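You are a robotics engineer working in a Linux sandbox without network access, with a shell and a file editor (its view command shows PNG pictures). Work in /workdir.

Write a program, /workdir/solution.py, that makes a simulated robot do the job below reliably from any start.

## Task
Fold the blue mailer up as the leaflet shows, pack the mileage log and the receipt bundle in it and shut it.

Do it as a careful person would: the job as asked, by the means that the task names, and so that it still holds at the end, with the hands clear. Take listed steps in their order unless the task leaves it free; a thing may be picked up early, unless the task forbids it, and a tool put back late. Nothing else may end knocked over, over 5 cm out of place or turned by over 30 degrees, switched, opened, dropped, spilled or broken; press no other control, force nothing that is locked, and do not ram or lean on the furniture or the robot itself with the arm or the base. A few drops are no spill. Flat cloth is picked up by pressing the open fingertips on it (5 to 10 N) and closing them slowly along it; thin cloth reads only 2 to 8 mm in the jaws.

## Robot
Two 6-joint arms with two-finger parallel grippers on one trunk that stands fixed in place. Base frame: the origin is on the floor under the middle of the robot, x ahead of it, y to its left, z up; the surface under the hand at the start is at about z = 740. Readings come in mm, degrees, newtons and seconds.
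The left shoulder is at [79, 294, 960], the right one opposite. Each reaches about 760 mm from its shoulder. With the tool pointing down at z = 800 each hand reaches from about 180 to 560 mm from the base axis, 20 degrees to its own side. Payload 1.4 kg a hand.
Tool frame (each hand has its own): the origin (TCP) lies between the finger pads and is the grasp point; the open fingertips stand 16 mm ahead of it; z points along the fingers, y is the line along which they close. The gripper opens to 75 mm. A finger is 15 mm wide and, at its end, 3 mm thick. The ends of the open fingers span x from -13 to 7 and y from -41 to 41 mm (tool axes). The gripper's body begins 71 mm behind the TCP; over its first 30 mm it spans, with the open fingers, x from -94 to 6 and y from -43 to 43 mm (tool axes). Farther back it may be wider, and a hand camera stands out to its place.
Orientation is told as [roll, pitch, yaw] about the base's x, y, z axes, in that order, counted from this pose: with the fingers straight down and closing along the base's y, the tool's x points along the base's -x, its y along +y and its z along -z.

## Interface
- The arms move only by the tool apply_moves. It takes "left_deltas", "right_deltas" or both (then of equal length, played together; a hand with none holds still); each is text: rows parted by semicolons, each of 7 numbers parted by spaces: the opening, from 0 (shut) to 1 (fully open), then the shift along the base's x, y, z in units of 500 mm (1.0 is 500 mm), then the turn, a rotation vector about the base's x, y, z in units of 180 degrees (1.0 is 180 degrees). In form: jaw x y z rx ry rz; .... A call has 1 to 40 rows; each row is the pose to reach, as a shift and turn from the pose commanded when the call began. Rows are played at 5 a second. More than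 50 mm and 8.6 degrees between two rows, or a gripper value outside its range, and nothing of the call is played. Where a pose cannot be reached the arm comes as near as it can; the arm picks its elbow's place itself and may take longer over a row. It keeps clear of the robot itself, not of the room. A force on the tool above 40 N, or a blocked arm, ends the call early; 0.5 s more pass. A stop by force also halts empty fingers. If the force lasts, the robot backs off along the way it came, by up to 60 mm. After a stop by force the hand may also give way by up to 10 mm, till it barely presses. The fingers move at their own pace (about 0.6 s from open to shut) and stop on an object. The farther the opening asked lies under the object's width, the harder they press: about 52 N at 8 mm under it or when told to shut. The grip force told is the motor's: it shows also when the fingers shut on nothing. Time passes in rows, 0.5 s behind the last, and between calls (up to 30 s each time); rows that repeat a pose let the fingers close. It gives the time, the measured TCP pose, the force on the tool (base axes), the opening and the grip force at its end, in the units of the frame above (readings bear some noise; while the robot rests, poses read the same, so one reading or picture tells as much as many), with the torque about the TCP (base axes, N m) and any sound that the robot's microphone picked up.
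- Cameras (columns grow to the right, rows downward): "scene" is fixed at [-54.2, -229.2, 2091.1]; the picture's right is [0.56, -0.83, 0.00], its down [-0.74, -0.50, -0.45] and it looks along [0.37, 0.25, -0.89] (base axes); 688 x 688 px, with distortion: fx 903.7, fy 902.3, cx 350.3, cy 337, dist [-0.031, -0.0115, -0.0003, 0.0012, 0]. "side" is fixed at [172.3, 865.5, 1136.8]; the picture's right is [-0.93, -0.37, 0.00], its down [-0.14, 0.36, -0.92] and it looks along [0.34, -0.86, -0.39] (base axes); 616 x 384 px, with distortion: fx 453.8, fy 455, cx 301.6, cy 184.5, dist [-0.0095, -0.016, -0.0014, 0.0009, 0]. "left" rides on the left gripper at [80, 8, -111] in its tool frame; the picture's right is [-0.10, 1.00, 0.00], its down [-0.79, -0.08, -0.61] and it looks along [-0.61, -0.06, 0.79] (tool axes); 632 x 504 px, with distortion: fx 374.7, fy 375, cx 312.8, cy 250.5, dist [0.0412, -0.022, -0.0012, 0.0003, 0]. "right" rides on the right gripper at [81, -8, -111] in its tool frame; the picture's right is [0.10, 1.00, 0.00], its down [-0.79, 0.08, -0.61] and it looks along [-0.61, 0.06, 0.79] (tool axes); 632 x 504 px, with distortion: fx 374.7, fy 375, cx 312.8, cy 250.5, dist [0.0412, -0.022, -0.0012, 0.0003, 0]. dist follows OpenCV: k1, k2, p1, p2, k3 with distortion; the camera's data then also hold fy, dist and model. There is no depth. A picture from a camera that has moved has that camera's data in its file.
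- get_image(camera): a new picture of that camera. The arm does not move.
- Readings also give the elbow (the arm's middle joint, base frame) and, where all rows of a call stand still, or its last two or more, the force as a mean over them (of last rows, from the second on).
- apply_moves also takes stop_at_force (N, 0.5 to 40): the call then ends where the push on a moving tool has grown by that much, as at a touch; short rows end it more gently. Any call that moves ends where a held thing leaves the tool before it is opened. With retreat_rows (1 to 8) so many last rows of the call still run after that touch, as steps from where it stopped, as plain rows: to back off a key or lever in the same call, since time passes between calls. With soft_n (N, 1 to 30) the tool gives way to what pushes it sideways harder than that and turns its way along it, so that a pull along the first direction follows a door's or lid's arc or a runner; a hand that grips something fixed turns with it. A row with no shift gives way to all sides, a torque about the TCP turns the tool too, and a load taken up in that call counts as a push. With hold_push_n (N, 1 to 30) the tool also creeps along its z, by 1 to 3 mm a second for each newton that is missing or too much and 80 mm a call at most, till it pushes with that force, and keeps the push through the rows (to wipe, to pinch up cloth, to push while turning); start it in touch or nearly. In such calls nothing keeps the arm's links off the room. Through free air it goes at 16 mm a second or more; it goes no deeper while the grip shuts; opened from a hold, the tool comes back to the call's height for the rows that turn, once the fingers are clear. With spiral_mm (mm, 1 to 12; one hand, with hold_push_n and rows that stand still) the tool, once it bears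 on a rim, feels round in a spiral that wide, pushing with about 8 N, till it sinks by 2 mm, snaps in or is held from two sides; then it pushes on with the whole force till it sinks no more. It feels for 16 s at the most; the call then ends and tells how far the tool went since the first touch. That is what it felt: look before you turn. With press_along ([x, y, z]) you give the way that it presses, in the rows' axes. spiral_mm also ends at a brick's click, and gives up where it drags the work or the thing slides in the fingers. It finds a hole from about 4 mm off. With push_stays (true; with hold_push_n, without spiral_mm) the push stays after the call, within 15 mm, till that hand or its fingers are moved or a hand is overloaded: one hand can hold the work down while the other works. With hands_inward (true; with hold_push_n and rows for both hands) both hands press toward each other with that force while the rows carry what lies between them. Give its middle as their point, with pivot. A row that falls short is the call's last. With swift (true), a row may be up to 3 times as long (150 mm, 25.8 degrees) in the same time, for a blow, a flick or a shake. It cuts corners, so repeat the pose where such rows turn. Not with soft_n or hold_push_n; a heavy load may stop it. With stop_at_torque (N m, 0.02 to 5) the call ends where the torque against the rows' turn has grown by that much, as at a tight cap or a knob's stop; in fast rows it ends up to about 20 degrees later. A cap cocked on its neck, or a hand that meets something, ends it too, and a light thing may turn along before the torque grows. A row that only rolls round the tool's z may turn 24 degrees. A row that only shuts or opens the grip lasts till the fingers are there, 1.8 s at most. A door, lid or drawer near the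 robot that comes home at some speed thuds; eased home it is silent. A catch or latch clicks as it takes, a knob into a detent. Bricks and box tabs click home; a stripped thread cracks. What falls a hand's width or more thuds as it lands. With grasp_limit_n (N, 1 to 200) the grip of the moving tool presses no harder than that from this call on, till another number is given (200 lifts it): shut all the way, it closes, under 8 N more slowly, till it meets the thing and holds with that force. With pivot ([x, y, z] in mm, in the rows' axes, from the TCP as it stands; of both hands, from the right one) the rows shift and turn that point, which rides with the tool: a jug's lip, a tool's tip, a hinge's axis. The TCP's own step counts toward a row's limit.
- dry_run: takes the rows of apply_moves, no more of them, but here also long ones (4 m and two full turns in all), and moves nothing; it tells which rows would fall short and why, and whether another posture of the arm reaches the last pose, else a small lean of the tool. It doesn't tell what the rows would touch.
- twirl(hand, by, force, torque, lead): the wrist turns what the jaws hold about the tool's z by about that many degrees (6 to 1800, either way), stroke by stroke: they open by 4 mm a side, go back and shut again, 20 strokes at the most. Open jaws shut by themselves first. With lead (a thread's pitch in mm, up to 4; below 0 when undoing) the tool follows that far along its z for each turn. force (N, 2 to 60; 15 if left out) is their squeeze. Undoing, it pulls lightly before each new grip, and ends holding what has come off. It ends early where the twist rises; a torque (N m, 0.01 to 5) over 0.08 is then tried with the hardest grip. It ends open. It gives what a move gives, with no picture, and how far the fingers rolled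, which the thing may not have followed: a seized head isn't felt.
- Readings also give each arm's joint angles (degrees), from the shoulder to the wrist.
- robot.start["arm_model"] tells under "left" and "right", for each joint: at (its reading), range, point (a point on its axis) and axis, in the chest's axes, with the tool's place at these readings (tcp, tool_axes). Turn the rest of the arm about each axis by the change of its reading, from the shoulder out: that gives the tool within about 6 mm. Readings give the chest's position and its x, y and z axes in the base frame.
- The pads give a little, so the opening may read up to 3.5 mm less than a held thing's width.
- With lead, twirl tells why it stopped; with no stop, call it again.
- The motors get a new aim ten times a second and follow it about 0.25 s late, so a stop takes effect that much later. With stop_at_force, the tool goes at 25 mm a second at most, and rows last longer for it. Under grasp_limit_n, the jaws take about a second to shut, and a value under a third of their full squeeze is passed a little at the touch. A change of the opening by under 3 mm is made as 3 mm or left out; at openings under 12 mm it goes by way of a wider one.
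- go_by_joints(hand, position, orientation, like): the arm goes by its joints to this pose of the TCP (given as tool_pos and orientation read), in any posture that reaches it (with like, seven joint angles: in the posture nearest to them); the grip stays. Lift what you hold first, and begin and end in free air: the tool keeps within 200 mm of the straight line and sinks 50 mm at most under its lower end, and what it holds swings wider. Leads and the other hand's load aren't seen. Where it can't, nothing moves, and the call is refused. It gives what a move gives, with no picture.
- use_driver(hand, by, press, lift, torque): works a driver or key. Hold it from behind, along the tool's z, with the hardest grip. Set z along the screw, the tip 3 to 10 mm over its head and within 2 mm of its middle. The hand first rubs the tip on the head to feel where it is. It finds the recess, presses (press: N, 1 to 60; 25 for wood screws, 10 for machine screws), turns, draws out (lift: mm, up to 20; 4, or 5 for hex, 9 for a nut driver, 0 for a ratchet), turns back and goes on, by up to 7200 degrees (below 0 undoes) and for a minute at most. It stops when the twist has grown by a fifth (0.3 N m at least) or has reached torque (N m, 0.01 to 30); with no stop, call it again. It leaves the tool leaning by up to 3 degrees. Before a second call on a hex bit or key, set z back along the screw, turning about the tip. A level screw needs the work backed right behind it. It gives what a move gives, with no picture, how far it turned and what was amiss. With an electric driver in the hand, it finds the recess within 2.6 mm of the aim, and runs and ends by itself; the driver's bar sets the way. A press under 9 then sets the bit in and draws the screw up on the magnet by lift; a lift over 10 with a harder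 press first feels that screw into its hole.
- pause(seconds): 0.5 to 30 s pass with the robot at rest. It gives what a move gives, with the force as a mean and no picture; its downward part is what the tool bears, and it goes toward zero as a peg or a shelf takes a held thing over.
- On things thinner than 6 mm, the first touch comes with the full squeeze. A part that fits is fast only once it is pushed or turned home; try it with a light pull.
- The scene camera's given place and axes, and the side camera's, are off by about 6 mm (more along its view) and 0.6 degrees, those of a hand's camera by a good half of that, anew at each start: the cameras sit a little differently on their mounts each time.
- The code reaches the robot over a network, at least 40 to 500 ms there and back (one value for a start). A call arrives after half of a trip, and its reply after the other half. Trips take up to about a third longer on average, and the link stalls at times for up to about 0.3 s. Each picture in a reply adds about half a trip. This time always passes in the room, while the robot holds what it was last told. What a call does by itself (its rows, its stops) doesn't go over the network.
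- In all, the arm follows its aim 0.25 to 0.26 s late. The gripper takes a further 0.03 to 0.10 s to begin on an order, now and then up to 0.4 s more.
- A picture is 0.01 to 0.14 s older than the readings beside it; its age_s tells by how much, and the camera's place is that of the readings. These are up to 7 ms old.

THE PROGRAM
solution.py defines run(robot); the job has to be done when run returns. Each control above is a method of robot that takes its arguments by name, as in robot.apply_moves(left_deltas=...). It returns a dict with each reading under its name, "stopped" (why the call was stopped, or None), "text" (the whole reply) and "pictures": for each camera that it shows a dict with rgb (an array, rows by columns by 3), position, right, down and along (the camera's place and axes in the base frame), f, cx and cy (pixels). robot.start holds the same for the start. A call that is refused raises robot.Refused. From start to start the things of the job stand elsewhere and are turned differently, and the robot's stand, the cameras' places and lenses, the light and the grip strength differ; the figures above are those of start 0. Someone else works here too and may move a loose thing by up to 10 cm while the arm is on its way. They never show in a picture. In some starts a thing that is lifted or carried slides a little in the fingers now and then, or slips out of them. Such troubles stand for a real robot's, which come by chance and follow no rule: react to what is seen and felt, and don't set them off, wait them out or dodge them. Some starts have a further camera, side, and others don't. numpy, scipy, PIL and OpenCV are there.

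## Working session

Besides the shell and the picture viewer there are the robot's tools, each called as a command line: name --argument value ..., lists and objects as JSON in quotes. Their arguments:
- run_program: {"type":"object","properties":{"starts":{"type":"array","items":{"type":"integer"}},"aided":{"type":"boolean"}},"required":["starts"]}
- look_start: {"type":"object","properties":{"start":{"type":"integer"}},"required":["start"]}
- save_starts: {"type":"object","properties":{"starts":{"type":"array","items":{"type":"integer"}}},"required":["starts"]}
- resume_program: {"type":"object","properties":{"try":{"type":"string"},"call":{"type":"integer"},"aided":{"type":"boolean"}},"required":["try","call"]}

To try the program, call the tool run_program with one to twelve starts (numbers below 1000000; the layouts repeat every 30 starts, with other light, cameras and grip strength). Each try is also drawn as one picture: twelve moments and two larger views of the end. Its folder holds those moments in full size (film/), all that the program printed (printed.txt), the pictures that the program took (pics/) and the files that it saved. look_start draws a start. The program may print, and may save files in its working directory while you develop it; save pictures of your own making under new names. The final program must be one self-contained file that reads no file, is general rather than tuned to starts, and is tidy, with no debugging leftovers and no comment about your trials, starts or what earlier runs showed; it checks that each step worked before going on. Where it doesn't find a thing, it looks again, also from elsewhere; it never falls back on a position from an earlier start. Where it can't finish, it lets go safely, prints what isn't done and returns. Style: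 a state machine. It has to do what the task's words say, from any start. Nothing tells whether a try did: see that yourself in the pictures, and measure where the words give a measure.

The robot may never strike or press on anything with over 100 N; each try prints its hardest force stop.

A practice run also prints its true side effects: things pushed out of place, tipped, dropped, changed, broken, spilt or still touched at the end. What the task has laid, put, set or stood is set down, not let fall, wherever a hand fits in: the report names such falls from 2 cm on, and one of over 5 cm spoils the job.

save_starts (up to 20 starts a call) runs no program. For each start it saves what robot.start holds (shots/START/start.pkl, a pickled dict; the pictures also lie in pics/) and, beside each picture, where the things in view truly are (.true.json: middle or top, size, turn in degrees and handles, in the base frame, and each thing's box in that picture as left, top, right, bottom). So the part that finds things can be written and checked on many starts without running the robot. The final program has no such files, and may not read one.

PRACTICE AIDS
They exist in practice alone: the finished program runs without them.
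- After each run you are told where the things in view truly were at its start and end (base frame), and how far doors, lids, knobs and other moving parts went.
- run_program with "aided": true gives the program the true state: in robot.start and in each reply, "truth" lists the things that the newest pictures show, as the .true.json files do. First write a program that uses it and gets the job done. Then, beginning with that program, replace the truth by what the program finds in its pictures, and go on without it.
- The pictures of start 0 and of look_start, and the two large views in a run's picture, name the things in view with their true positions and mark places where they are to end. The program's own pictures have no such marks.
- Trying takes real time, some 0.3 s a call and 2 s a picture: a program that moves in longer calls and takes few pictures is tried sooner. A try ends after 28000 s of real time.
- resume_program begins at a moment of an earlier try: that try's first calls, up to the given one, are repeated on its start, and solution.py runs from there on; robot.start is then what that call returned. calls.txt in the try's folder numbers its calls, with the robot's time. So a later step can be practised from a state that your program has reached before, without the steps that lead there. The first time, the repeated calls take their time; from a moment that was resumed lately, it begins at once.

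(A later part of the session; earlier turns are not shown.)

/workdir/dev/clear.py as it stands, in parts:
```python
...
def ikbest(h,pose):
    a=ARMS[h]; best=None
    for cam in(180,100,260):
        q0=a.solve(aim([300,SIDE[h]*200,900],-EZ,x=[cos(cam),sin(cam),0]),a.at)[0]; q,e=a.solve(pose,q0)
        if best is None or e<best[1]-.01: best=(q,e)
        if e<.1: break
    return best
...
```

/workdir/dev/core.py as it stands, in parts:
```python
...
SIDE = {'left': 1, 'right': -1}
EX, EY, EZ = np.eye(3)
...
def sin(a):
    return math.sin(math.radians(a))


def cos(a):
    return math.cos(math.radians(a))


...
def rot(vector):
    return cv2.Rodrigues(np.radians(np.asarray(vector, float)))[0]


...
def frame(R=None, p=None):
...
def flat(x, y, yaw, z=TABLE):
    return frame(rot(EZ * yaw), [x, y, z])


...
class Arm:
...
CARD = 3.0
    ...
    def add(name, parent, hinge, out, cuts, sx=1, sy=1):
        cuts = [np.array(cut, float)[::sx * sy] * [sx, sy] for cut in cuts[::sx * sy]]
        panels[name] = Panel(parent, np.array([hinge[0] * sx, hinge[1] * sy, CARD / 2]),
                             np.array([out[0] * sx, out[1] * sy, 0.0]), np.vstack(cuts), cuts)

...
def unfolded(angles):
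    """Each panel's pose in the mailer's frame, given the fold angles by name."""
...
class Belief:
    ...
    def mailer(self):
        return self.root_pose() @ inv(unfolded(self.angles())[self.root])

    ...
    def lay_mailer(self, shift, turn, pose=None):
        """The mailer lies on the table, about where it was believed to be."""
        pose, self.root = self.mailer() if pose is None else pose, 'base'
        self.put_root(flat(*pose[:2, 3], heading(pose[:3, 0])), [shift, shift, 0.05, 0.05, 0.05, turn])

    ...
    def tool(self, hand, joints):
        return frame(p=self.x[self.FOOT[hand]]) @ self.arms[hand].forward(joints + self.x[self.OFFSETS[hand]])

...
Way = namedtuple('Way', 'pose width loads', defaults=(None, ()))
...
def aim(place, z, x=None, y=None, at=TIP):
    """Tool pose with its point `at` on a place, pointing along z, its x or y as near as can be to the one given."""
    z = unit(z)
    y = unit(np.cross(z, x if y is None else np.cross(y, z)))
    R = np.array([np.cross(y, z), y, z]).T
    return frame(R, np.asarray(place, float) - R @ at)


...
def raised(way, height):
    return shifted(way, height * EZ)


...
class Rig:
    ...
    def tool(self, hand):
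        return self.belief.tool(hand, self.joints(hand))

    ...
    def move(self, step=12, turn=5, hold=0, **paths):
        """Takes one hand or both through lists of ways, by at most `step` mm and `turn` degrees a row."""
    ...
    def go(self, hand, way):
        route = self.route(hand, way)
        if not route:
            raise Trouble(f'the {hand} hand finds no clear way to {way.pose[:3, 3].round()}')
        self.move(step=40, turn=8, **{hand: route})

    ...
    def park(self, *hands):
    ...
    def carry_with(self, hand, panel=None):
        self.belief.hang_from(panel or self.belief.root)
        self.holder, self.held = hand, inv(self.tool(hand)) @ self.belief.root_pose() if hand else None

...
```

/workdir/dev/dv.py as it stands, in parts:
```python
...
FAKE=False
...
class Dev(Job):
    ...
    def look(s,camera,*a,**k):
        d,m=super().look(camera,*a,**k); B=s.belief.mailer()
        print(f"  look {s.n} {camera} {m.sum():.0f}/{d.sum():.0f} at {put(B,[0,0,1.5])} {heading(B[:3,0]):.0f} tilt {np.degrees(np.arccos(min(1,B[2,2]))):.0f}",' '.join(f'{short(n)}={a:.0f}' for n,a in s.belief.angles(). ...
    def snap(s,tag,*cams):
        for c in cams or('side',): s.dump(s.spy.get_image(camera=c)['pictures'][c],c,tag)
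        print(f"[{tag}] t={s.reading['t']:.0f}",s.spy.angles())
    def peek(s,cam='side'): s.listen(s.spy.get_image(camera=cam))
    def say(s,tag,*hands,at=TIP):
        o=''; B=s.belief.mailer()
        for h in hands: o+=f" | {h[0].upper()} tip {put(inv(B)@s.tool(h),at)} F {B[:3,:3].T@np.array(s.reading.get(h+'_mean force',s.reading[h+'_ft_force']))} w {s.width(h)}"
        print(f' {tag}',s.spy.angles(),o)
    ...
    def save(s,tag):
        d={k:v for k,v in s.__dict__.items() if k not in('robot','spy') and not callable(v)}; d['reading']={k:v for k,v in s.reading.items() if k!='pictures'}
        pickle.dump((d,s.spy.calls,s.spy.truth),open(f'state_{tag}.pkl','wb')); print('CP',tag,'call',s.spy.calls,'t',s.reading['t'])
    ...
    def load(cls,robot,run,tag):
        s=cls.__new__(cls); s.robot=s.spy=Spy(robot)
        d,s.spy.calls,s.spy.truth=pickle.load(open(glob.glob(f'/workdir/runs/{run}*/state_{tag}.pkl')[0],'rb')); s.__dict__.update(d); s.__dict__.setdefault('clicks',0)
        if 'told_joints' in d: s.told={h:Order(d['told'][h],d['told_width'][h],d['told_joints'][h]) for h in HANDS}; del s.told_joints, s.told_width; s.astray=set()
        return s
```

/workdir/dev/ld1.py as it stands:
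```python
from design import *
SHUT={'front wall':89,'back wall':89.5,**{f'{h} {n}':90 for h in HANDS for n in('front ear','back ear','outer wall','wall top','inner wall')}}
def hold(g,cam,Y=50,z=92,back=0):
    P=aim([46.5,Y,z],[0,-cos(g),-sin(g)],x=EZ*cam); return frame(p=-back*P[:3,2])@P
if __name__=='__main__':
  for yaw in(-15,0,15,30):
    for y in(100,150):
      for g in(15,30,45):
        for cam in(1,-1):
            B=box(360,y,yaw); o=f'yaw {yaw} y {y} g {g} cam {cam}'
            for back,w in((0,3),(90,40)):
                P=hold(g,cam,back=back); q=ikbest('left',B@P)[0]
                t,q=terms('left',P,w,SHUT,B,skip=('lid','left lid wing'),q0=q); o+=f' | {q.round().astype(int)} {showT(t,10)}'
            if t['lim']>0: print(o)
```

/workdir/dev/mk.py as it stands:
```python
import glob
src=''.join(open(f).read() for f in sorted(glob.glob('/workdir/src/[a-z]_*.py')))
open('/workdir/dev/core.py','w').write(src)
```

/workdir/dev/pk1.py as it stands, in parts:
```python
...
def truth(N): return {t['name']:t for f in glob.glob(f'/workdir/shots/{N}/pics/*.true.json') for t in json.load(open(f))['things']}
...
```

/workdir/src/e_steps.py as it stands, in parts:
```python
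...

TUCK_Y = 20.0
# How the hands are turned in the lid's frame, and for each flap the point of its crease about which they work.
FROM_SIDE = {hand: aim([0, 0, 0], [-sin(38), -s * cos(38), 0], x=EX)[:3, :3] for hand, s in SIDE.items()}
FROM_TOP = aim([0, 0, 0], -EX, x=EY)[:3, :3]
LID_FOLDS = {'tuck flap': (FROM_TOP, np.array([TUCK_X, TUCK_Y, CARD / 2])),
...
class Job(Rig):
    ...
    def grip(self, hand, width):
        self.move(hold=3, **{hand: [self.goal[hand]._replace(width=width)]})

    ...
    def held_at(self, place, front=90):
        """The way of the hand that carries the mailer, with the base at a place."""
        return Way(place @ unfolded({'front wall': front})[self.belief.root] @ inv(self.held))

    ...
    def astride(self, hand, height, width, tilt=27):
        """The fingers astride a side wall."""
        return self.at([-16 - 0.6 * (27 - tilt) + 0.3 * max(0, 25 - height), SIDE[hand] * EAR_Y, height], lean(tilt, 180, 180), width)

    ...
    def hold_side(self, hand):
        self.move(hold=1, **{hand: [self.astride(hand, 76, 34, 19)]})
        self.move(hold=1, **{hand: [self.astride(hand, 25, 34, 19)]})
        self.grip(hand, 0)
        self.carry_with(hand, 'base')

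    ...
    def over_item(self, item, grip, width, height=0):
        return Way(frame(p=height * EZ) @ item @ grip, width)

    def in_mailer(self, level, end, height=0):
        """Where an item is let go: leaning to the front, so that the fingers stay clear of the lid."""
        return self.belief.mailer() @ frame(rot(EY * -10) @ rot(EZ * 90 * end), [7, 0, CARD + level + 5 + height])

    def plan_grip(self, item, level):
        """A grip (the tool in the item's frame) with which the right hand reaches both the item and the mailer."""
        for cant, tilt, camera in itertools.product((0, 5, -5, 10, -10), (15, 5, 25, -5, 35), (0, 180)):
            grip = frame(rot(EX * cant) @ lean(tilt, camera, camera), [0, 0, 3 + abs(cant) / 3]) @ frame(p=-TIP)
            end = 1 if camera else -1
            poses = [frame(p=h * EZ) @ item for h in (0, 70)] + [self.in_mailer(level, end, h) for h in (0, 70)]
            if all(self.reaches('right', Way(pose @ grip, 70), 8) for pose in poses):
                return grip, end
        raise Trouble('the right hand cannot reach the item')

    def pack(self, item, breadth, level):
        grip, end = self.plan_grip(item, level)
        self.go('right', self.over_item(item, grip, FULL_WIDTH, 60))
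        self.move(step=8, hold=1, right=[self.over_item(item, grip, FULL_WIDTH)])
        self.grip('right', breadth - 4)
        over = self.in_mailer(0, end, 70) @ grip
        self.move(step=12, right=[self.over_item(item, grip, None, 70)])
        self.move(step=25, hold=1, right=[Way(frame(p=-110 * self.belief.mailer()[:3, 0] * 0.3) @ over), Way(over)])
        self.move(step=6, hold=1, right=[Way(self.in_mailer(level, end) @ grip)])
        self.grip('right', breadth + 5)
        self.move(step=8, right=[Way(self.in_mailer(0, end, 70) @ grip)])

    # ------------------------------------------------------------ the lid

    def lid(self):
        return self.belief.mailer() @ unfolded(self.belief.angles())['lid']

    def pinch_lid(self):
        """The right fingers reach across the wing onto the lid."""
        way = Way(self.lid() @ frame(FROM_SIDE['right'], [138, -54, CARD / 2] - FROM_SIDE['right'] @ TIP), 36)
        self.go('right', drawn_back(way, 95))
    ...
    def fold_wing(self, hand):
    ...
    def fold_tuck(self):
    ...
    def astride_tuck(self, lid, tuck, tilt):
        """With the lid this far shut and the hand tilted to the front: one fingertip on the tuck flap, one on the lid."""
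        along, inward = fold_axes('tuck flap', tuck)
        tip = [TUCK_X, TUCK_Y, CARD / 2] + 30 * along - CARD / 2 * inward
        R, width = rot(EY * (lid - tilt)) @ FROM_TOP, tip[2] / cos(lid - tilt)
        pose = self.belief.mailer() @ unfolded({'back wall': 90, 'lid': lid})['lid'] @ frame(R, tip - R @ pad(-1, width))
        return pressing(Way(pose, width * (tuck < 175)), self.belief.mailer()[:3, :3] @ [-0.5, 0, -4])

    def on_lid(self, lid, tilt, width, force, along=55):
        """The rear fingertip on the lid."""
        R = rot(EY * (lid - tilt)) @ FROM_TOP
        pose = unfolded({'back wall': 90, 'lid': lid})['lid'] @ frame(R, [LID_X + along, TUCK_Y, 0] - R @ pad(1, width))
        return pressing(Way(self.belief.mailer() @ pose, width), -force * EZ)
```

```bash
cd /workdir; python3 - <<'E'
s=open('src/e_steps.py').read()
s=s.replace('''    def in_mailer(self, level, end, height=0):
        """Where an item is let go: leaning to the front, so that the fingers stay clear of the lid."""
        return self.belief.mailer() @ frame(rot(EY * -10) @ rot(EZ * 90 * end), [7, 0, CARD + level + 5 + height])
''','''    def in_mailer(self, level, end, off=(0, 0, 0)):
        """Where an item is let go: leaning to the front, so that the fingers stay clear of the lid."""
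        return self.belief.mailer() @ frame(rot(EY * -12) @ rot(EZ * 90 * end), np.add([8, 0, CARD + level + 9], off))
''')
s=s.replace('''[self.in_mailer(level, end, h) for h in (0, 70)]''','''[self.in_mailer(level, end), self.in_mailer(0, end, ABOVE)]''')
a=s.index("        over = self.in_mailer(0, end, 70)"); b=s.index("    # ------------------------------------------------------------ the lid")
s=s[:a]+'''        above = Way(self.in_mailer(0, end, ABOVE) @ grip)
        self.move(step=12, right=[self.over_item(item, grip, None, 70)])
        self.move(step=25, hold=1, right=[Way(self.in_mailer(0, end, ABOVE - 200 * EY) @ grip), above])
        self.move(step=6, hold=1, right=[Way(self.in_mailer(level, end) @ grip)])
        self.grip('right', breadth + 5)
        self.move(step=8, right=[above])

'''+s[b:]
s=s.replace("TUCK_Y = 20.0\n","TUCK_Y = 20.0\nABOVE = np.array([-14.0, 0, 66])\n")
s+='''
    def shut_lid(self):
        self.carry_with(None)
        self.belief.lay_mailer(3, 2)
        self.move(step=8, turn=4, hold=1, left=[self.astride_tuck(lid, 180, lid) for lid in (0, 12, 24)])
        self.move(step=6, turn=4, hold=1, left=[self.astride_tuck(*stage) for stage in
                                               ((26, 160, 24), (30, 140, 24), (36, 124, 24), (46, 120, 23), (56, 120, 22), (66, 120, 22))])
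        self.move(step=6, turn=4, hold=1, left=[self.on_lid(67, 12, 50, 4, 50), self.on_lid(70, 5, 62, 4, 50)])
        self.move(step=5, turn=4, hold=2, left=[self.on_lid(80, 3, 62, 6, 50), self.on_lid(90, 0, 62, 10, 50)])
'''
open('src/e_steps.py','w').write(s)
E
cat > dev/exp.py <<'E'
from dv import *
def run(robot):
    g=Dev.load(robot,'077','free'); b=g.belief
    def st(t,*h,c='side'): g.snap(t,c); g.say(t,*h)
    g.go('left',g.astride('left',76,34,19)); g.hold_side('left')
    here=b.mailer(); place=flat(352,120,0)
    g.move(left=[g.held_at(frame(p=8*EZ)@here),g.held_at(frame(p=8*EZ)@place),g.held_at(place)]); g.grip('left',30); g.carry_with(None); b.lay_mailer(3,2)
    g.move(left=[raised(g.goal['left'],70)]); g.park('left'); g.look('scene'); g.save('placed')
    off=np.array([-4,-2,0.])
    for n,w,lev in(('mileage log',52,0),('receipt bundle',50,16)):
        t=g.spy.truth[n]; item=flat(*(np.array(t['centre'])+off)[:2],t['yaw'],744)
        gr=g.grip; g.grip=lambda h,w:(g.say('pre',h),gr(h,w),st('grip',h),print({k:g.spy.truth[n][k] for k in('centre','yaw','tilt')},g.tool(h)[:3,3]))
        g.pack(item,w,lev); del g.grip; g.park('right'); b.lay_mailer(3,2); g.look('scene'); print({k:g.spy.truth[n][k] for k in('centre','yaw','tilt')})
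    g.save('packed')
    g.pinch_lid(); st('pinched','right'); g.save('pinched')
    pf=g.push_flap
    def push(h,n,l,s): r=pf(h,n,l,s); g.peek(); g.say(str(s[-1]),'left','right'); return r
    g.push_flap=push
    g.fold_wing('left'); st('lwing'); g.save('lwing')
    g.fold_tuck(); st('tuck','left'); g.save('tuck')
    g.fold_wing('right'); g.park('right'); st('rwing'); g.save('rwing')
    if FAKE: g.shut_lid()
E
cd dev; python3 mk.py; VERB=pack,pinch_lid,fold_wing,fold_tuck,shut_lid python3 fake.py 27 | grep -v '^     pack.*: $' | sed -n '14,400p' | cut -c1-150 | awk 'NR%2==1 || !/^     /'
```

```text
grip t=521  R [ 7.4 -0.  14.9] q[ 56  56  70  36  91 -33]: b=4f fw=-4f l=2b gap 91
grip t=521  R [ 7.4 -0.  14.9] q[ 56  56  70  36  91 -33]: b=4f fw=-4f l=2b gap 91
{'centre': [536.0, -284.0, 752.0], 'yaw': -127.0, 'tilt': 0} [356.1 116.8 770.3]
     pack r [ 57  54  69  39  91 -32] : fw=3f l=6b
{'centre': [536.0, -284.0, 752.0], 'yaw': -127.0, 'tilt': 0}
pre t=536 gap 438
grip t=538 gap 452
grip t=538 gap 452
{'centre': [461.0, -219.0, 752.0], 'yaw': -136.0, 'tilt': 0} [ 454.7 -223.2  762.7]
     pack r [ 56  55  69  38  91 -33] : l=7b
pre t=547  R [ 7.4 -0.  30.9] q[ 56  55  69  38  91 -33]:  gap 87
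     pack r [ 56  55  69  38  91 -33] : fw=5f bw=7f l=3b
grip t=549  R [ 7.4 -0.  30.9] q[ 56  55  69  38  91 -33]: fw=5f l=3b gap 87
grip t=549  R [ 7.4 -0.  30.9] q[ 56  55  69  38  91 -33]: fw=5f l=3b gap 87
{'centre': [461.0, -219.0, 752.0], 'yaw': -136.0, 'tilt': 0} [356.1 116.8 786.3]
     pack r [ 57  52  68  41  91 -32] : l=8b
{'centre': [461.0, -219.0, 752.0], 'yaw': -136.0, 'tilt': 0}Traceback (most recent call last):
  File "/workdir/dev/fake.py", line 50, in <module>
    import exp; exp.FAKE=True; t=time.time(); exp.run(Fake()); print('cpu',round(time.time()-t,1))
                                              ~~~~~~~^^^^^^^^
  File "/workdir/dev/exp.py", line 15, in run
    g.pinch_lid(); st('pinched','right'); g.save('pinched')
    ~~~~~~~~~~~^^
  File "/workdir/dev/core.py", line 1268, in pinch_lid
    self.go('right', drawn_back(way, 95))
    ~~~~~~~^^^^^^^^^^^^^^^^^^^^^^^^^^^^^^
  File "/workdir/dev/core.py", line 829, in go
    raise Trouble(f'the {hand} hand finds no clear way to {way.pose[:3, 3].round()}')
core.Trouble: the right hand finds no clear way to [401. -22. 901.]
```

```bash
cd /workdir/dev; cat > ld2.py <<'E'
from ld1 import *
B=box(352,120,0); L=unfolded(SHUT)['lid']
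for hand,s in SIDE.items():
 for g in(20,30,38,45,55):
  for cam in(1,-1):
    R=aim([0,0,0],[-sin(g),-s*cos(g),0],x=EX*cam)[:3,:3]; o=f'{hand} g {g} cam {cam}'
    for p,back in(([138,s*54,1.5],0),([138,s*54,1.5],95),([152,s*101,-16],50),([152,s*72,10],0)):
        P=L@at(p,R); P=frame(p=-back*P[:3,2])@P; q,e=ikbest(hand,B@P); o+=f' | {q.round().astype(int)} {e:.0f}'
    print(o)
E
python3 ld2.py
```

```text
left g 20 cam 1 | [-10  52 105  49  22  63] 0 | [-24  57  90  82  31  38] 0 | [-23  60  83  85  31  39] 0 | [-13  51 105  57  24  55] 0
left g 20 cam -1 | [  -5   35  111   49   21 -104] 0 | [ -19   42   93   87   28 -118] 61 | [ -19   45   87   88   27 -118] 55 | [  -8   34  109   59   22 -113] 0
left g 30 cam 1 | [ -9  44 110  42  31  72] 0 | [-22  45  96  72  37  51] 0 | [-22  49  90  74  37  51] 0 | [-12  42 110  49  32  66] 0
left g 30 cam -1 | [ -2  28 113  42  30 -93] 0 | [ -15   31   98   75   33 -118] 1 | [ -16   36   93   77   34 -118] 3 | [ -5  27 112  50  30 -99] 0
left g 38 cam 1 | [ -8  38 112  39  39  78] 0 | [-19  37 100  67  42  60] 0 | [-20  42  93  69  42  59] 0 | [-11  36 112  46  39  73] 0
left g 38 cam -1 | [  2  25 114  40  38 -87] 0 | [ -11   24  100   69   39 -107] 0 | [ -12   30   95   70   40 -109] 0 | [ -1  23 113  46  38 -92] 0
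left g 45 cam 1 | [ -6  34 113  39  45  82] 0 | [-17  31 101  64  47  67] 0 | [-18  37  96  65  48  65] 0 | [ -9  32 113  44  46  77] 0
left g 45 cam -1 | [  5  23 113  39  45 -83] 0 | [ -6  20 101  66  45 -99] 0 | [  -8   26   97   66   46 -102] 0 | [  2  20 113  45  45 -87] 0
left g 55 cam 1 | [ -3  29 114  39  55  87] 0 | [-12  23 102  63  56  76] 0 | [-14  30  98  62  56  73] 0 | [ -6  27 114  44  55  83] 0
left g 55 cam -1 | [ 10  22 111  41  55 -78] 0 | [  1  16  99  64  55 -89] 0 | [ -3  22  97  63  55 -93] 0 | [  7  19 112  45  55 -82] 0
right g 20 cam 1 | [ 27  51 119 -42  33 118] 104 | [ 15  39 126 -19  25 118] 35 | [ 13  41 120 -14  24 118] 25 | [ 26  47 124 -40  32 118] 96
right g 20 cam -1 | [ 32  36 117 -29  37 -29] 0 | [ 20  25 123 -10  28 -44] 0 | [ 18  27 118  -6  27 -46] 0 | [ 30  31 121 -26  35 -30] 0
right g 30 cam 1 | [ 28  44 117 -20  40 118] 70 | [ 17  31 121   2  34 118] 12 | [ 15  35 117   5  33 118] 1 | [ 27  39 121 -17  39 118] 62
right g 30 cam -1 | [ 34  34 110  -8  44 -36] 0 | [ 24  21 114  10  37 -49] 0 | [ 21  25 111  12  36 -52] 0 | [ 33  29 114  -6  43 -38] 0
right g 38 cam 1 | [ 30  40 114  -5  47 118] 53 | [ 19  26 117  14  42 118] 7 | [ 17  31 113  16  41 116] 0 | [ 28  35 117  -3  46 118] 46
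right g 38 cam -1 | [ 36  34 103   6  50 -40] 0 | [ 27  21 106  22  45 -50] 0 | [ 25  25 104  23  44 -53] 0 | [ 35  29 107   8  50 -41] 0
right g 45 cam 1 | [ 31  38 110   6  52 118] 45 | [ 22  24 112  24  49 118] 7 | [ 19  29 109  25  48 116] 0 | [ 29  33 114   8  52 118] 38
right g 45 cam -1 | [ 38  35  96  17  56 -42] 0 | [ 31  23  98  32  52 -50] 0 | [ 27  26  98  32  51 -54] 0 | [ 37  31 101  18  55 -43] 0
right g 55 cam 1 | [ 33  36 103  20  61 118] 39 | [ 26  24 102  37  59 118] 12 | [ 23  28 102  36  58 117] 0 | [ 32  32 107  21  61 118] 33
right g 55 cam -1 | [ 41  39  85  31  64 -43] 0 | [ 36  28  85  46  62 -49] 0 | [ 32  30  87  43  61 -53] 0 | [ 40  34  90  32  64 -44] 0
```

```bash
cd /workdir; python3 - <<'E'
s=open('src/e_steps.py').read()
s=s.replace('''FROM_SIDE = {hand: aim([0, 0, 0], [-sin(38), -s * cos(38), 0], x=EX)[:3, :3] for hand, s in SIDE.items()}
FROM_TOP = aim([0, 0, 0], -EX, x=EY)[:3, :3]''','''FROM_SIDE = {'left': aim([0, 0, 0], [-sin(38), -cos(38), 0], x=EX)[:3, :3],
             'right': aim([0, 0, 0], [-sin(22), cos(22), 0], x=-EX)[:3, :3]}
FROM_TOP = aim([0, 0, 0], [-cos(22), -sin(22), 0], x=EY)[:3, :3]''').replace('TUCK_Y = 20.0','TUCK_Y = 28.0')
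open('src/e_steps.py','w').write(s)
E
cd dev; python3 mk.py; VERB=pinch_lid,fold_wing,fold_tuck,shut_lid python3 fake.py 27 | grep -v '^     pack.*: $' | sed -n '22,400p' | cut -c1-150 | awk 'NR%3==1 || !/^     /' | grep -v ': $'
```

```text
     pinch_lid r [ 31  37 113 -21  37 -28] : l=-2f tf=-0f rlw=-2f
pinched t=568  R [ 48.1 -54.   93. ] q[ 31  37 113 -21  37 -28]: l=-2f tf=-0f rlw=-2f gap 266
pinched t=568  R [ 48.1 -54.   93. ] q[ 31  37 113 -21  37 -28]: l=-2f tf=-0f rlw=-2f gap 266
     fold_wing l [-13  42 102  52  42  68] : llw=4f
     fold_wing r [ 31  37 113 -21  37 -28] : l=-2f tf=-0f rlw=-2f
(-25, 14) t=574  L [ 66.3 100.4 106.7] q[-13  42 102  52  42  68]: llw=4f  R [ 48.1 -54.   93. ] q[ 31  37 113 -21  37 -28]: l=-2f tf=-0f rlw=-2f gap 
     fold_wing l [-14  41 106  54  43  66] : llw=-0f
     fold_wing r [ 31  37 113 -21  37 -28] : l=-2f tf=-0f rlw=-2f
     fold_wing r [ 30  36 113 -24  41 -28] : l=8f tf=5f rlw=-4f
(30, 14) t=576  L [ 48.8 100.5 107. ] q[-14  40 107  53  42  66]:   R [ 48.1 -54.   93. ] q[ 30  36 113 -24  41 -28]: l=-2f tf=-0f rlw=-2f gap 108
     fold_wing l [-13  38 109  51  41  68] : llw=3f
     fold_wing r [ 30  36 113 -24  40 -28] : l=1f tf=-1f rlw=-8f
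(70, 14) t=577  L [ 41.4  84.4 107.1] q[-11  37 111  48  40  70]:   R [ 48.1 -54.   93. ] q[ 31  36 113 -23  38 -28]: l=-2f tf=-0f rlw=-2f gap 91
     fold_wing r [ 31  36 113 -22  36 -28] : l=-7f tf=-8f rlw=-7f
(110, 14) t=579  L [ 40.8  62.5 107.1] q[ -8  35 114  40  39  76]:   R [ 48.1 -54.   93. ] q[ 32  36 113 -22  35 -28]: l=-2f tf=-0f rlw=-2f gap 77
     fold_wing r [ 32  37 113 -21  34 -28] : l=-1f tf=-3f rlw=-10f
(125, 14) t=580  L [ 42.6  54.9 107.1] q[ -6  35 114  38  39  79]:   R [ 48.1 -54.   93. ] q[ 32  37 113 -21  34 -28]: l=-2f tf=-0f rlw=-2f gap 73
     fold_wing r [ 32  37 114 -21  34 -28] : l=1f tf=-1f rlw=-8f
(145, 0) t=582  L [ 39.3  46.6 107.2] q[ -5  34 116  37  39  80]: l=-0f llw=-0f  R [ 48.1 -54.   93. ] q[ 31  36 113 -22  37 -28]: l=-2f tf=-0f rlw=-2
     fold_wing r [ 31  36 113 -22  37 -28] : l=-3f tf=-3f rlw=-3f
(155, 0) t=583  L [ 41.7  43.6 107.1] q[ -5  34 116  36  39  81]: l=-0f llw=-0f  R [ 48.1 -54.   93. ] q[ 31  36 113 -22  37 -28]: l=-2f tf=-0f rlw=-2
     fold_wing l [ -5  34 115  36  39  80] : l=5f llw=5f
     fold_wing r [ 31  37 113 -21  35 -28] : l=-5f tf=-5f rlw=-10f
(115, 8) t=2  L [ 38.3  59.8 107.2] q[ -7  35 114  39  39  77]:   R [ 48.1 -54.   93. ] q[ 32  36 113 -22  35 -28]: l=-2f tf=-0f rlw=-2f gap 76
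     fold_wing r [ 31  37 113 -22  36 -28] : l=-7f tf=-6f rlw=-9f
     fold_wing r [ 31  37 113 -21  37 -28] : l=-2f tf=-0f rlw=-2f
lwing t=4  L [ 39.1 118.4 137.9] q[-17  35 105  59  43  62]:   R [ 48.1 -54.   93. ] q[ 31  37 113 -21  37 -28]: l=-2f tf=-0f rlw=-2f gap 133
lwing t=4  L [ 39.1 118.4 137.9] q[-17  35 105  59  43  62]:   R [ 48.1 -54.   93. ] q[ 31  37 113 -21  37 -28]: l=-2f tf=-0f rlw=-2f gap 133
     fold_tuck l [ 20  23  88  60  70 -69] : tf=3f
     fold_tuck r [ 31  37 113 -21  37 -28] : l=-2f tf=-0f rlw=-2f
(-25, 14) t=13  L [ 67.5  28.  174. ] q[ 20  23  88  60  70 -69]: tf=3f  R [ 48.1 -54.   93. ] q[ 31  37 113 -21  37 -28]: l=-2f tf=-0f rlw=-2f gap 60
     fold_tuck l [ 21  20  92  64  69 -67] : tf=-4f
     fold_tuck l [ 22  20  94  65  69 -66] : tf=4f
     fold_tuck r [ 30  36 113 -23  40 -27] : l=7f tf=6f rlw=-5f
     fold_tuck r [ 29  35 112 -26  41 -27] : rlw=7f
(30, 14) t=16  L [ 50.   28.  174.4] q[ 22  20  94  65  69 -66]:   R [ 48.1 -54.   93. ] q[ 29  35 112 -26  41 -27]: l=-2f tf=-0f rlw=-2f gap 47
     fold_tuck l [ 22  19  98  59  70 -67] : l=8f tf=-8f
     fold_tuck r [ 29  35 112 -26  39 -27] : rlw=7f
     fold_tuck r [ 30  35 112 -27  36 -27] : l=6f tf=0f rlw=3f
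(70, 14) t=18  L [ 42.3  28.  158.5] q[ 22  19  99  57  71 -67]:   R [ 48.1 -54.   93. ] q[ 30  35 112 -27  36 -27]: l=-2f tf=-0f rlw=-2f gap 37
     fold_tuck l [ 22  20 102  50  72 -67] : tf=7b
     fold_tuck r [ 30  35 112 -27  34 -27] : l=0f tf=-5f rlw=-1f
     fold_tuck r [ 31  35 113 -25  31 -28] : l=-7f tf=-8f rlw=-6f
(110, 14) t=19  L [ 41.4  28.  136.6] q[ 22  20 102  47  72 -68]:   R [ 48.1 -54.   93. ] q[ 31  35 113 -25  31 -28]: l=-2f tf=-0f rlw=-2f gap 31
     fold_tuck l [ 21  21 103  44  73 -68] : l=6f tf=-1b
     fold_tuck r [ 32  35 113 -24  30 -28] : l=-1f tf=-2f rlw=-5f
(125, 14) t=21  L [ 43.  28. 129.] q[ 21  21 103  44  73 -68]: tf=3b  R [ 48.1 -54.   93. ] q[ 32  35 113 -24  30 -28]: l=-2f tf=-0f rlw=-2f gap 30
     fold_tuck l [ 21  20 104  42  73 -68] : l=-3f tf=-3b
     fold_tuck l [ 22  20 105  46  71 -67] : l=-5f tf=-10b
     fold_tuck r [ 31  35 113 -24  35 -28] : l=-6f tf=-5f rlw=-7f
(145, 0) t=23  L [ 39.6  28.  120.8] q[ 22  20 105  46  71 -67]: l=-0f tf=-4b  R [ 48.1 -54.   93. ] q[ 31  35 113 -24  35 -28]: l=-2f tf=-0f rlw=-2f 
     fold_tuck l [ 22  21 105  46  71 -67] : l=-4f tf=-11b
     fold_tuck r [ 31  36 113 -24  36 -28] : l=-6f tf=-4f rlw=-6f
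(155, 0) t=24  L [ 41.9  28.  117.7] q[ 22  21 105  46  71 -67]: l=-0f tf=-7b  R [ 48.1 -54.   93. ] q[ 31  36 113 -24  36 -28]: l=-2f tf=-0f rlw=-2f 
     fold_tuck r [ 31  36 113 -24  36 -28] : rlw=3b
     fold_tuck r [ 27  33 115 -18  34 -32] : l=8f rlw=8f
     fold_tuck l [ 22  22 104  45  71 -67] : l=-3f tf=-10b
tuck t=30  L [ 47.  28. 114.] q[ 22  22 104  45  71 -67]: l=-3f tf=-3f  R [  48.7 -128.2  122.9] q[ 21  26 119  -7  30 -40]:  gap 84
tuck t=30  L [ 47.  28. 114.] q[ 22  22 104  45  71 -67]: l=-3f tf=-3f  R [  48.7 -128.2  122.9] q[ 21  26 119  -7  30 -40]:  gap 84
     fold_wing r [ 23  32 113  -9  31 -38] : rlw=8f
     fold_wing l [ 22  22 104  45  71 -67] : l=-3f tf=-3f
     fold_wing l [ 22  22 104  45  71 -67] : l=-3f tf=-3f
(-25, 14) t=33  L [ 47.  28. 114.] q[ 22  22 104  45  71 -67]: l=-3f tf=-3f  R [  66.3 -100.4  106.7] q[ 24  33 113 -11  32 -36]: rlw=5f gap 71
     fold_wing r [ 24  32 114 -12  32 -36] : rlw=-1f
     fold_wing r [ 26  31 118 -13  30 -34] : rlw=-5f
     fold_wing l [ 21  21 103  44  71 -67] : l=-5f tf=-5f
     fold_wing l [ 21  21 103  40  71 -66] : l=8f tf=8f
(30, 14) t=36  L [ 47.  28. 114.] q[ 21  21 103  40  71 -66]: l=-3f tf=-3f  R [  48.8 -100.5  107. ] q[ 26  31 118 -13  30 -34]:  gap 63
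     fold_wing r [ 28  31 118 -18  33 -31] : l=4f tf=5f rlw=5f
     fold_wing l [ 22  21 103  42  68 -67] : l=-2f tf=-2f
(70, 14) t=37  L [ 47.  28. 114.] q[ 22  21 103  42  68 -67]: l=-3f tf=-3f  R [ 41.4 -84.4 107.1] q[ 28  31 118 -18  33 -31]:  gap 46
     fold_wing l [ 22  21 103  45  67 -67] : l=-5f tf=-6f
(110, 14) t=39  L [ 47.  28. 114.] q[ 22  21 103  45  67 -67]: l=-3f tf=-3f  R [ 40.8 -62.5 107.1] q[ 31  32 115 -22  37 -29]:  gap 30
     fold_wing l [ 22  22 104  46  67 -67] : l=-1f tf=-1f
(125, 14) t=40  L [ 47.  28. 114.] q[ 22  22 104  46  67 -67]: l=-3f tf=-3f  R [ 42.6 -54.9 107.1] q[ 31  33 114 -22  39 -29]:  gap 26
     fold_wing r [ 33  34 114 -22  38 -27] : l=-2f tf=-2f rlw=-1f
     fold_wing l [ 22  21 103  44  69 -67] : l=-2f tf=-3f
(145, 0) t=42  L [ 47.  28. 114.] q[ 22  21 103  44  69 -67]: l=-3f tf=-3f  R [ 39.3 -46.6 107.2] q[ 33  34 114 -22  38 -27]: l=-0f tf=0f rlw=-0f gap 
     fold_wing r [ 33  34 113 -21  38 -27] : l=-1f tf=-1f rlw=-1f
     fold_wing l [ 22  21 103  44  69 -67] : l=-2f tf=-2f
(155, 0) t=43  L [ 47.  28. 114.] q[ 22  21 103  44  69 -67]: l=-3f tf=-3f  R [ 41.7 -43.6 107.1] q[ 33  34 113 -21  38 -27]: l=-0f tf=-0f rlw=-0f gap
     fold_wing l [ 22  22 104  46  68 -67] : l=-4f tf=-5f
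     fold_wing l [ 22  22 104  45  67 -67] : l=-3f tf=-4f
(115, 8) t=45  L [ 47.  28. 114.] q[ 22  22 104  45  67 -67]: l=-3f tf=-3f  R [ 38.3 -59.8 107.2] q[ 31  32 116 -23  38 -29]:  gap 29
     fold_wing l [ 22  22 104  45  71 -67] : l=-3f tf=-3f
     fold_wing l [ 22  22 104  45  71 -67] : l=-3f tf=-3f
rwing t=54  L [ 47.  28. 114.] q[ 22  22 104  45  71 -67]: l=-3f tf=-3f gap 332
rwing t=54  L [ 47.  28. 114.] q[ 22  22 104  45  71 -67]: l=-3f tf=-3f gap 332
     shut_lid l [ 33  -2 147   8  83 -59] : fw=7f
     shut_lid l [ 33   1 149   3  83 -59] : fw=5f
     shut_lid l [ 29   8 135  23  75 -60] : llw=6b
     shut_lid l [ 28  10 134  24  74 -60] : llw=0b
     shut_lid l [ 28  14 133  26  73 -61] : llw=-2b
cpu 2.2
```

resume_program --try "077_start27" --call 196 --aided true

```text
start 27: the program ran to its end; ended at 650 s after 101 calls; force stops 0; side effects: records box flap is still touched; picture: runs/078_start27/film.png
truly, at the start (base frame, mm): blue mailer middle [377.0, 93.0, 741.0], turned -98.0 degrees; mileage log middle [536.0, -284.0, 752.0], turned -127.0 degrees; blue mailer inside top [381.0, 93.0, 743.0], turned -98.0 degrees; receipt bundle middle [461.0, -219.0, 752.0], turned -136.0 degrees; blue mailer front wall middle [304.0, 103.0, 741.0], turned to 0.0 degrees (shut 90.0, open 0.0); blue mailer right front ear middle [292.0, 4.0, 741.0], turned to -0.0 degrees (shut 90.0, open 0.0); blue mailer right outer wall middle [362.0, -17.0, 741.0], turned to -0.0 degrees (shut 90.0, open 0.0); blue mailer left front ear middle [319.0, 202.0, 741.0], turned to -0.0 degrees (shut 90.0, open 0.0); blue mailer back wall middle [451.0, 83.0, 741.0], turned to -0.0 degrees (shut 90.0, open 0.0); blue mailer left outer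 wall middle [392.0, 203.0, 741.0], turned to -0.0 degrees (shut 90.0, open 0.0); blue mailer right wall top middle [358.0, -47.0, 741.0], turned to -0.0 degrees (shut 90.0, open 0.0); blue mailer right back ear middle [436.0, -15.0, 741.0], turned to 0.0 degrees (shut 90.0, open 0.0); blue mailer left wall top middle [396.0, 234.0, 741.0], turned to -0.0 degrees (shut 90.0, open 0.0); blue mailer right inner wall middle [354.0, -77.0, 741.0], turned to -0.0 degrees (shut 90.0, open 0.0); blue mailer left back ear middle [462.0, 183.0, 741.0], turned to 0.0 degrees (shut 90.0, open 0.0); blue mailer left inner wall middle [400.0, 264.0, 741.0], turned to -0.0 degrees (shut 90.0, open 0.0)
truly, at the end (base frame, mm): blue mailer middle [288.0, 102.0, 741.0], turned -42.0 degrees; receipt bundle middle [297.0, 113.0, 767.0], turned -46.0 degrees; blue mailer lid middle [314.0, 130.0, 841.0], turned to 7.3 degrees (shut 90.0, open 0.0); blue mailer tuck flap middle [302.0, 117.0, 906.0], turned to 18.6 degrees (shut 90.0, open 0.0); blue mailer left lid wing middle [248.0, 164.0, 838.0], turned to 90.8 degrees (shut 90.0, open 0.0); blue mailer back wall middle [319.0, 136.0, 769.0], turned to 91.4 degrees (shut 90.0, open 0.0); blue mailer right lid wing middle [382.0, 69.0, 841.0], turned to -0.6 degrees (shut 90.0, open 0.0); blue mailer left wall top middle [229.0, 156.0, 797.0], turned to 90.2 degrees (shut 90.0, open 0.0); blue mailer left inner wall middle [232.0, 153.0, 770.0], turned to 89.1 degrees (shut 90.0, open 0.0); blue mailer right wall top middle [348.0, 48.0, 796.0], turned to 94.3 degrees (shut 90.0, open 0.0); blue mailer left outer wall middle [227.0, 158.0, 769.0], turned to 89.5 degrees (shut 90.0, open 0.0); blue mailer right inner wall middle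 [345.0, 50.0, 769.0], turned to 84.9 degrees (shut 90.0, open 0.0); blue mailer front wall middle [257.0, 67.0, 769.0], turned to 89.5 degrees (shut 90.0, open 0.0); blue mailer right outer wall middle [350.0, 46.0, 769.0], turned to 89.5 degrees (shut 90.0, open 0.0); blue mailer right front ear middle [330.0, 28.0, 768.0], turned to 89.4 degrees (shut 90.0, open 0.0); records tray middle [499.0, -251.0, 745.0], turned -131.0 degrees
truly, parts that move: blue mailer front wall turns from 90 (shut) to 0 (open) degrees: 0 at the start, 0 to 90.2 on the way, 89.5 at the end; blue mailer right front ear turns from 90 (shut) to 0 (open) degrees: -0 at the start, -0 to 157.5 on the way, 89.4 at the end; blue mailer right outer wall turns from 90 (shut) to 0 (open) degrees: -0 at the start, -0.1 to 90.4 on the way, 89.5 at the end; blue mailer left front ear turns from 90 (shut) to 0 (open) degrees: -0 at the start, -0 to 89.9 on the way, 89.4 at the end; blue mailer back wall turns from 90 (shut) to 0 (open) degrees: -0 at the start, -0 to 91.4 on the way, 91.4 at the end; blue mailer left outer wall turns from 90 (shut) to 0 (open) degrees: -0 at the start, -0 to 90.4 on the way, 89.5 at the end; blue mailer right wall top turns from 90 (shut) to 0 (open) degrees: -0 at the start, -0 to 99.1 on the way, 94.3 at the end; blue mailer right back ear turns from 90 (shut) to 0 (open) degrees: 0 at the start, -32.9 to 146.3 on the way, 89.4 at the end
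```

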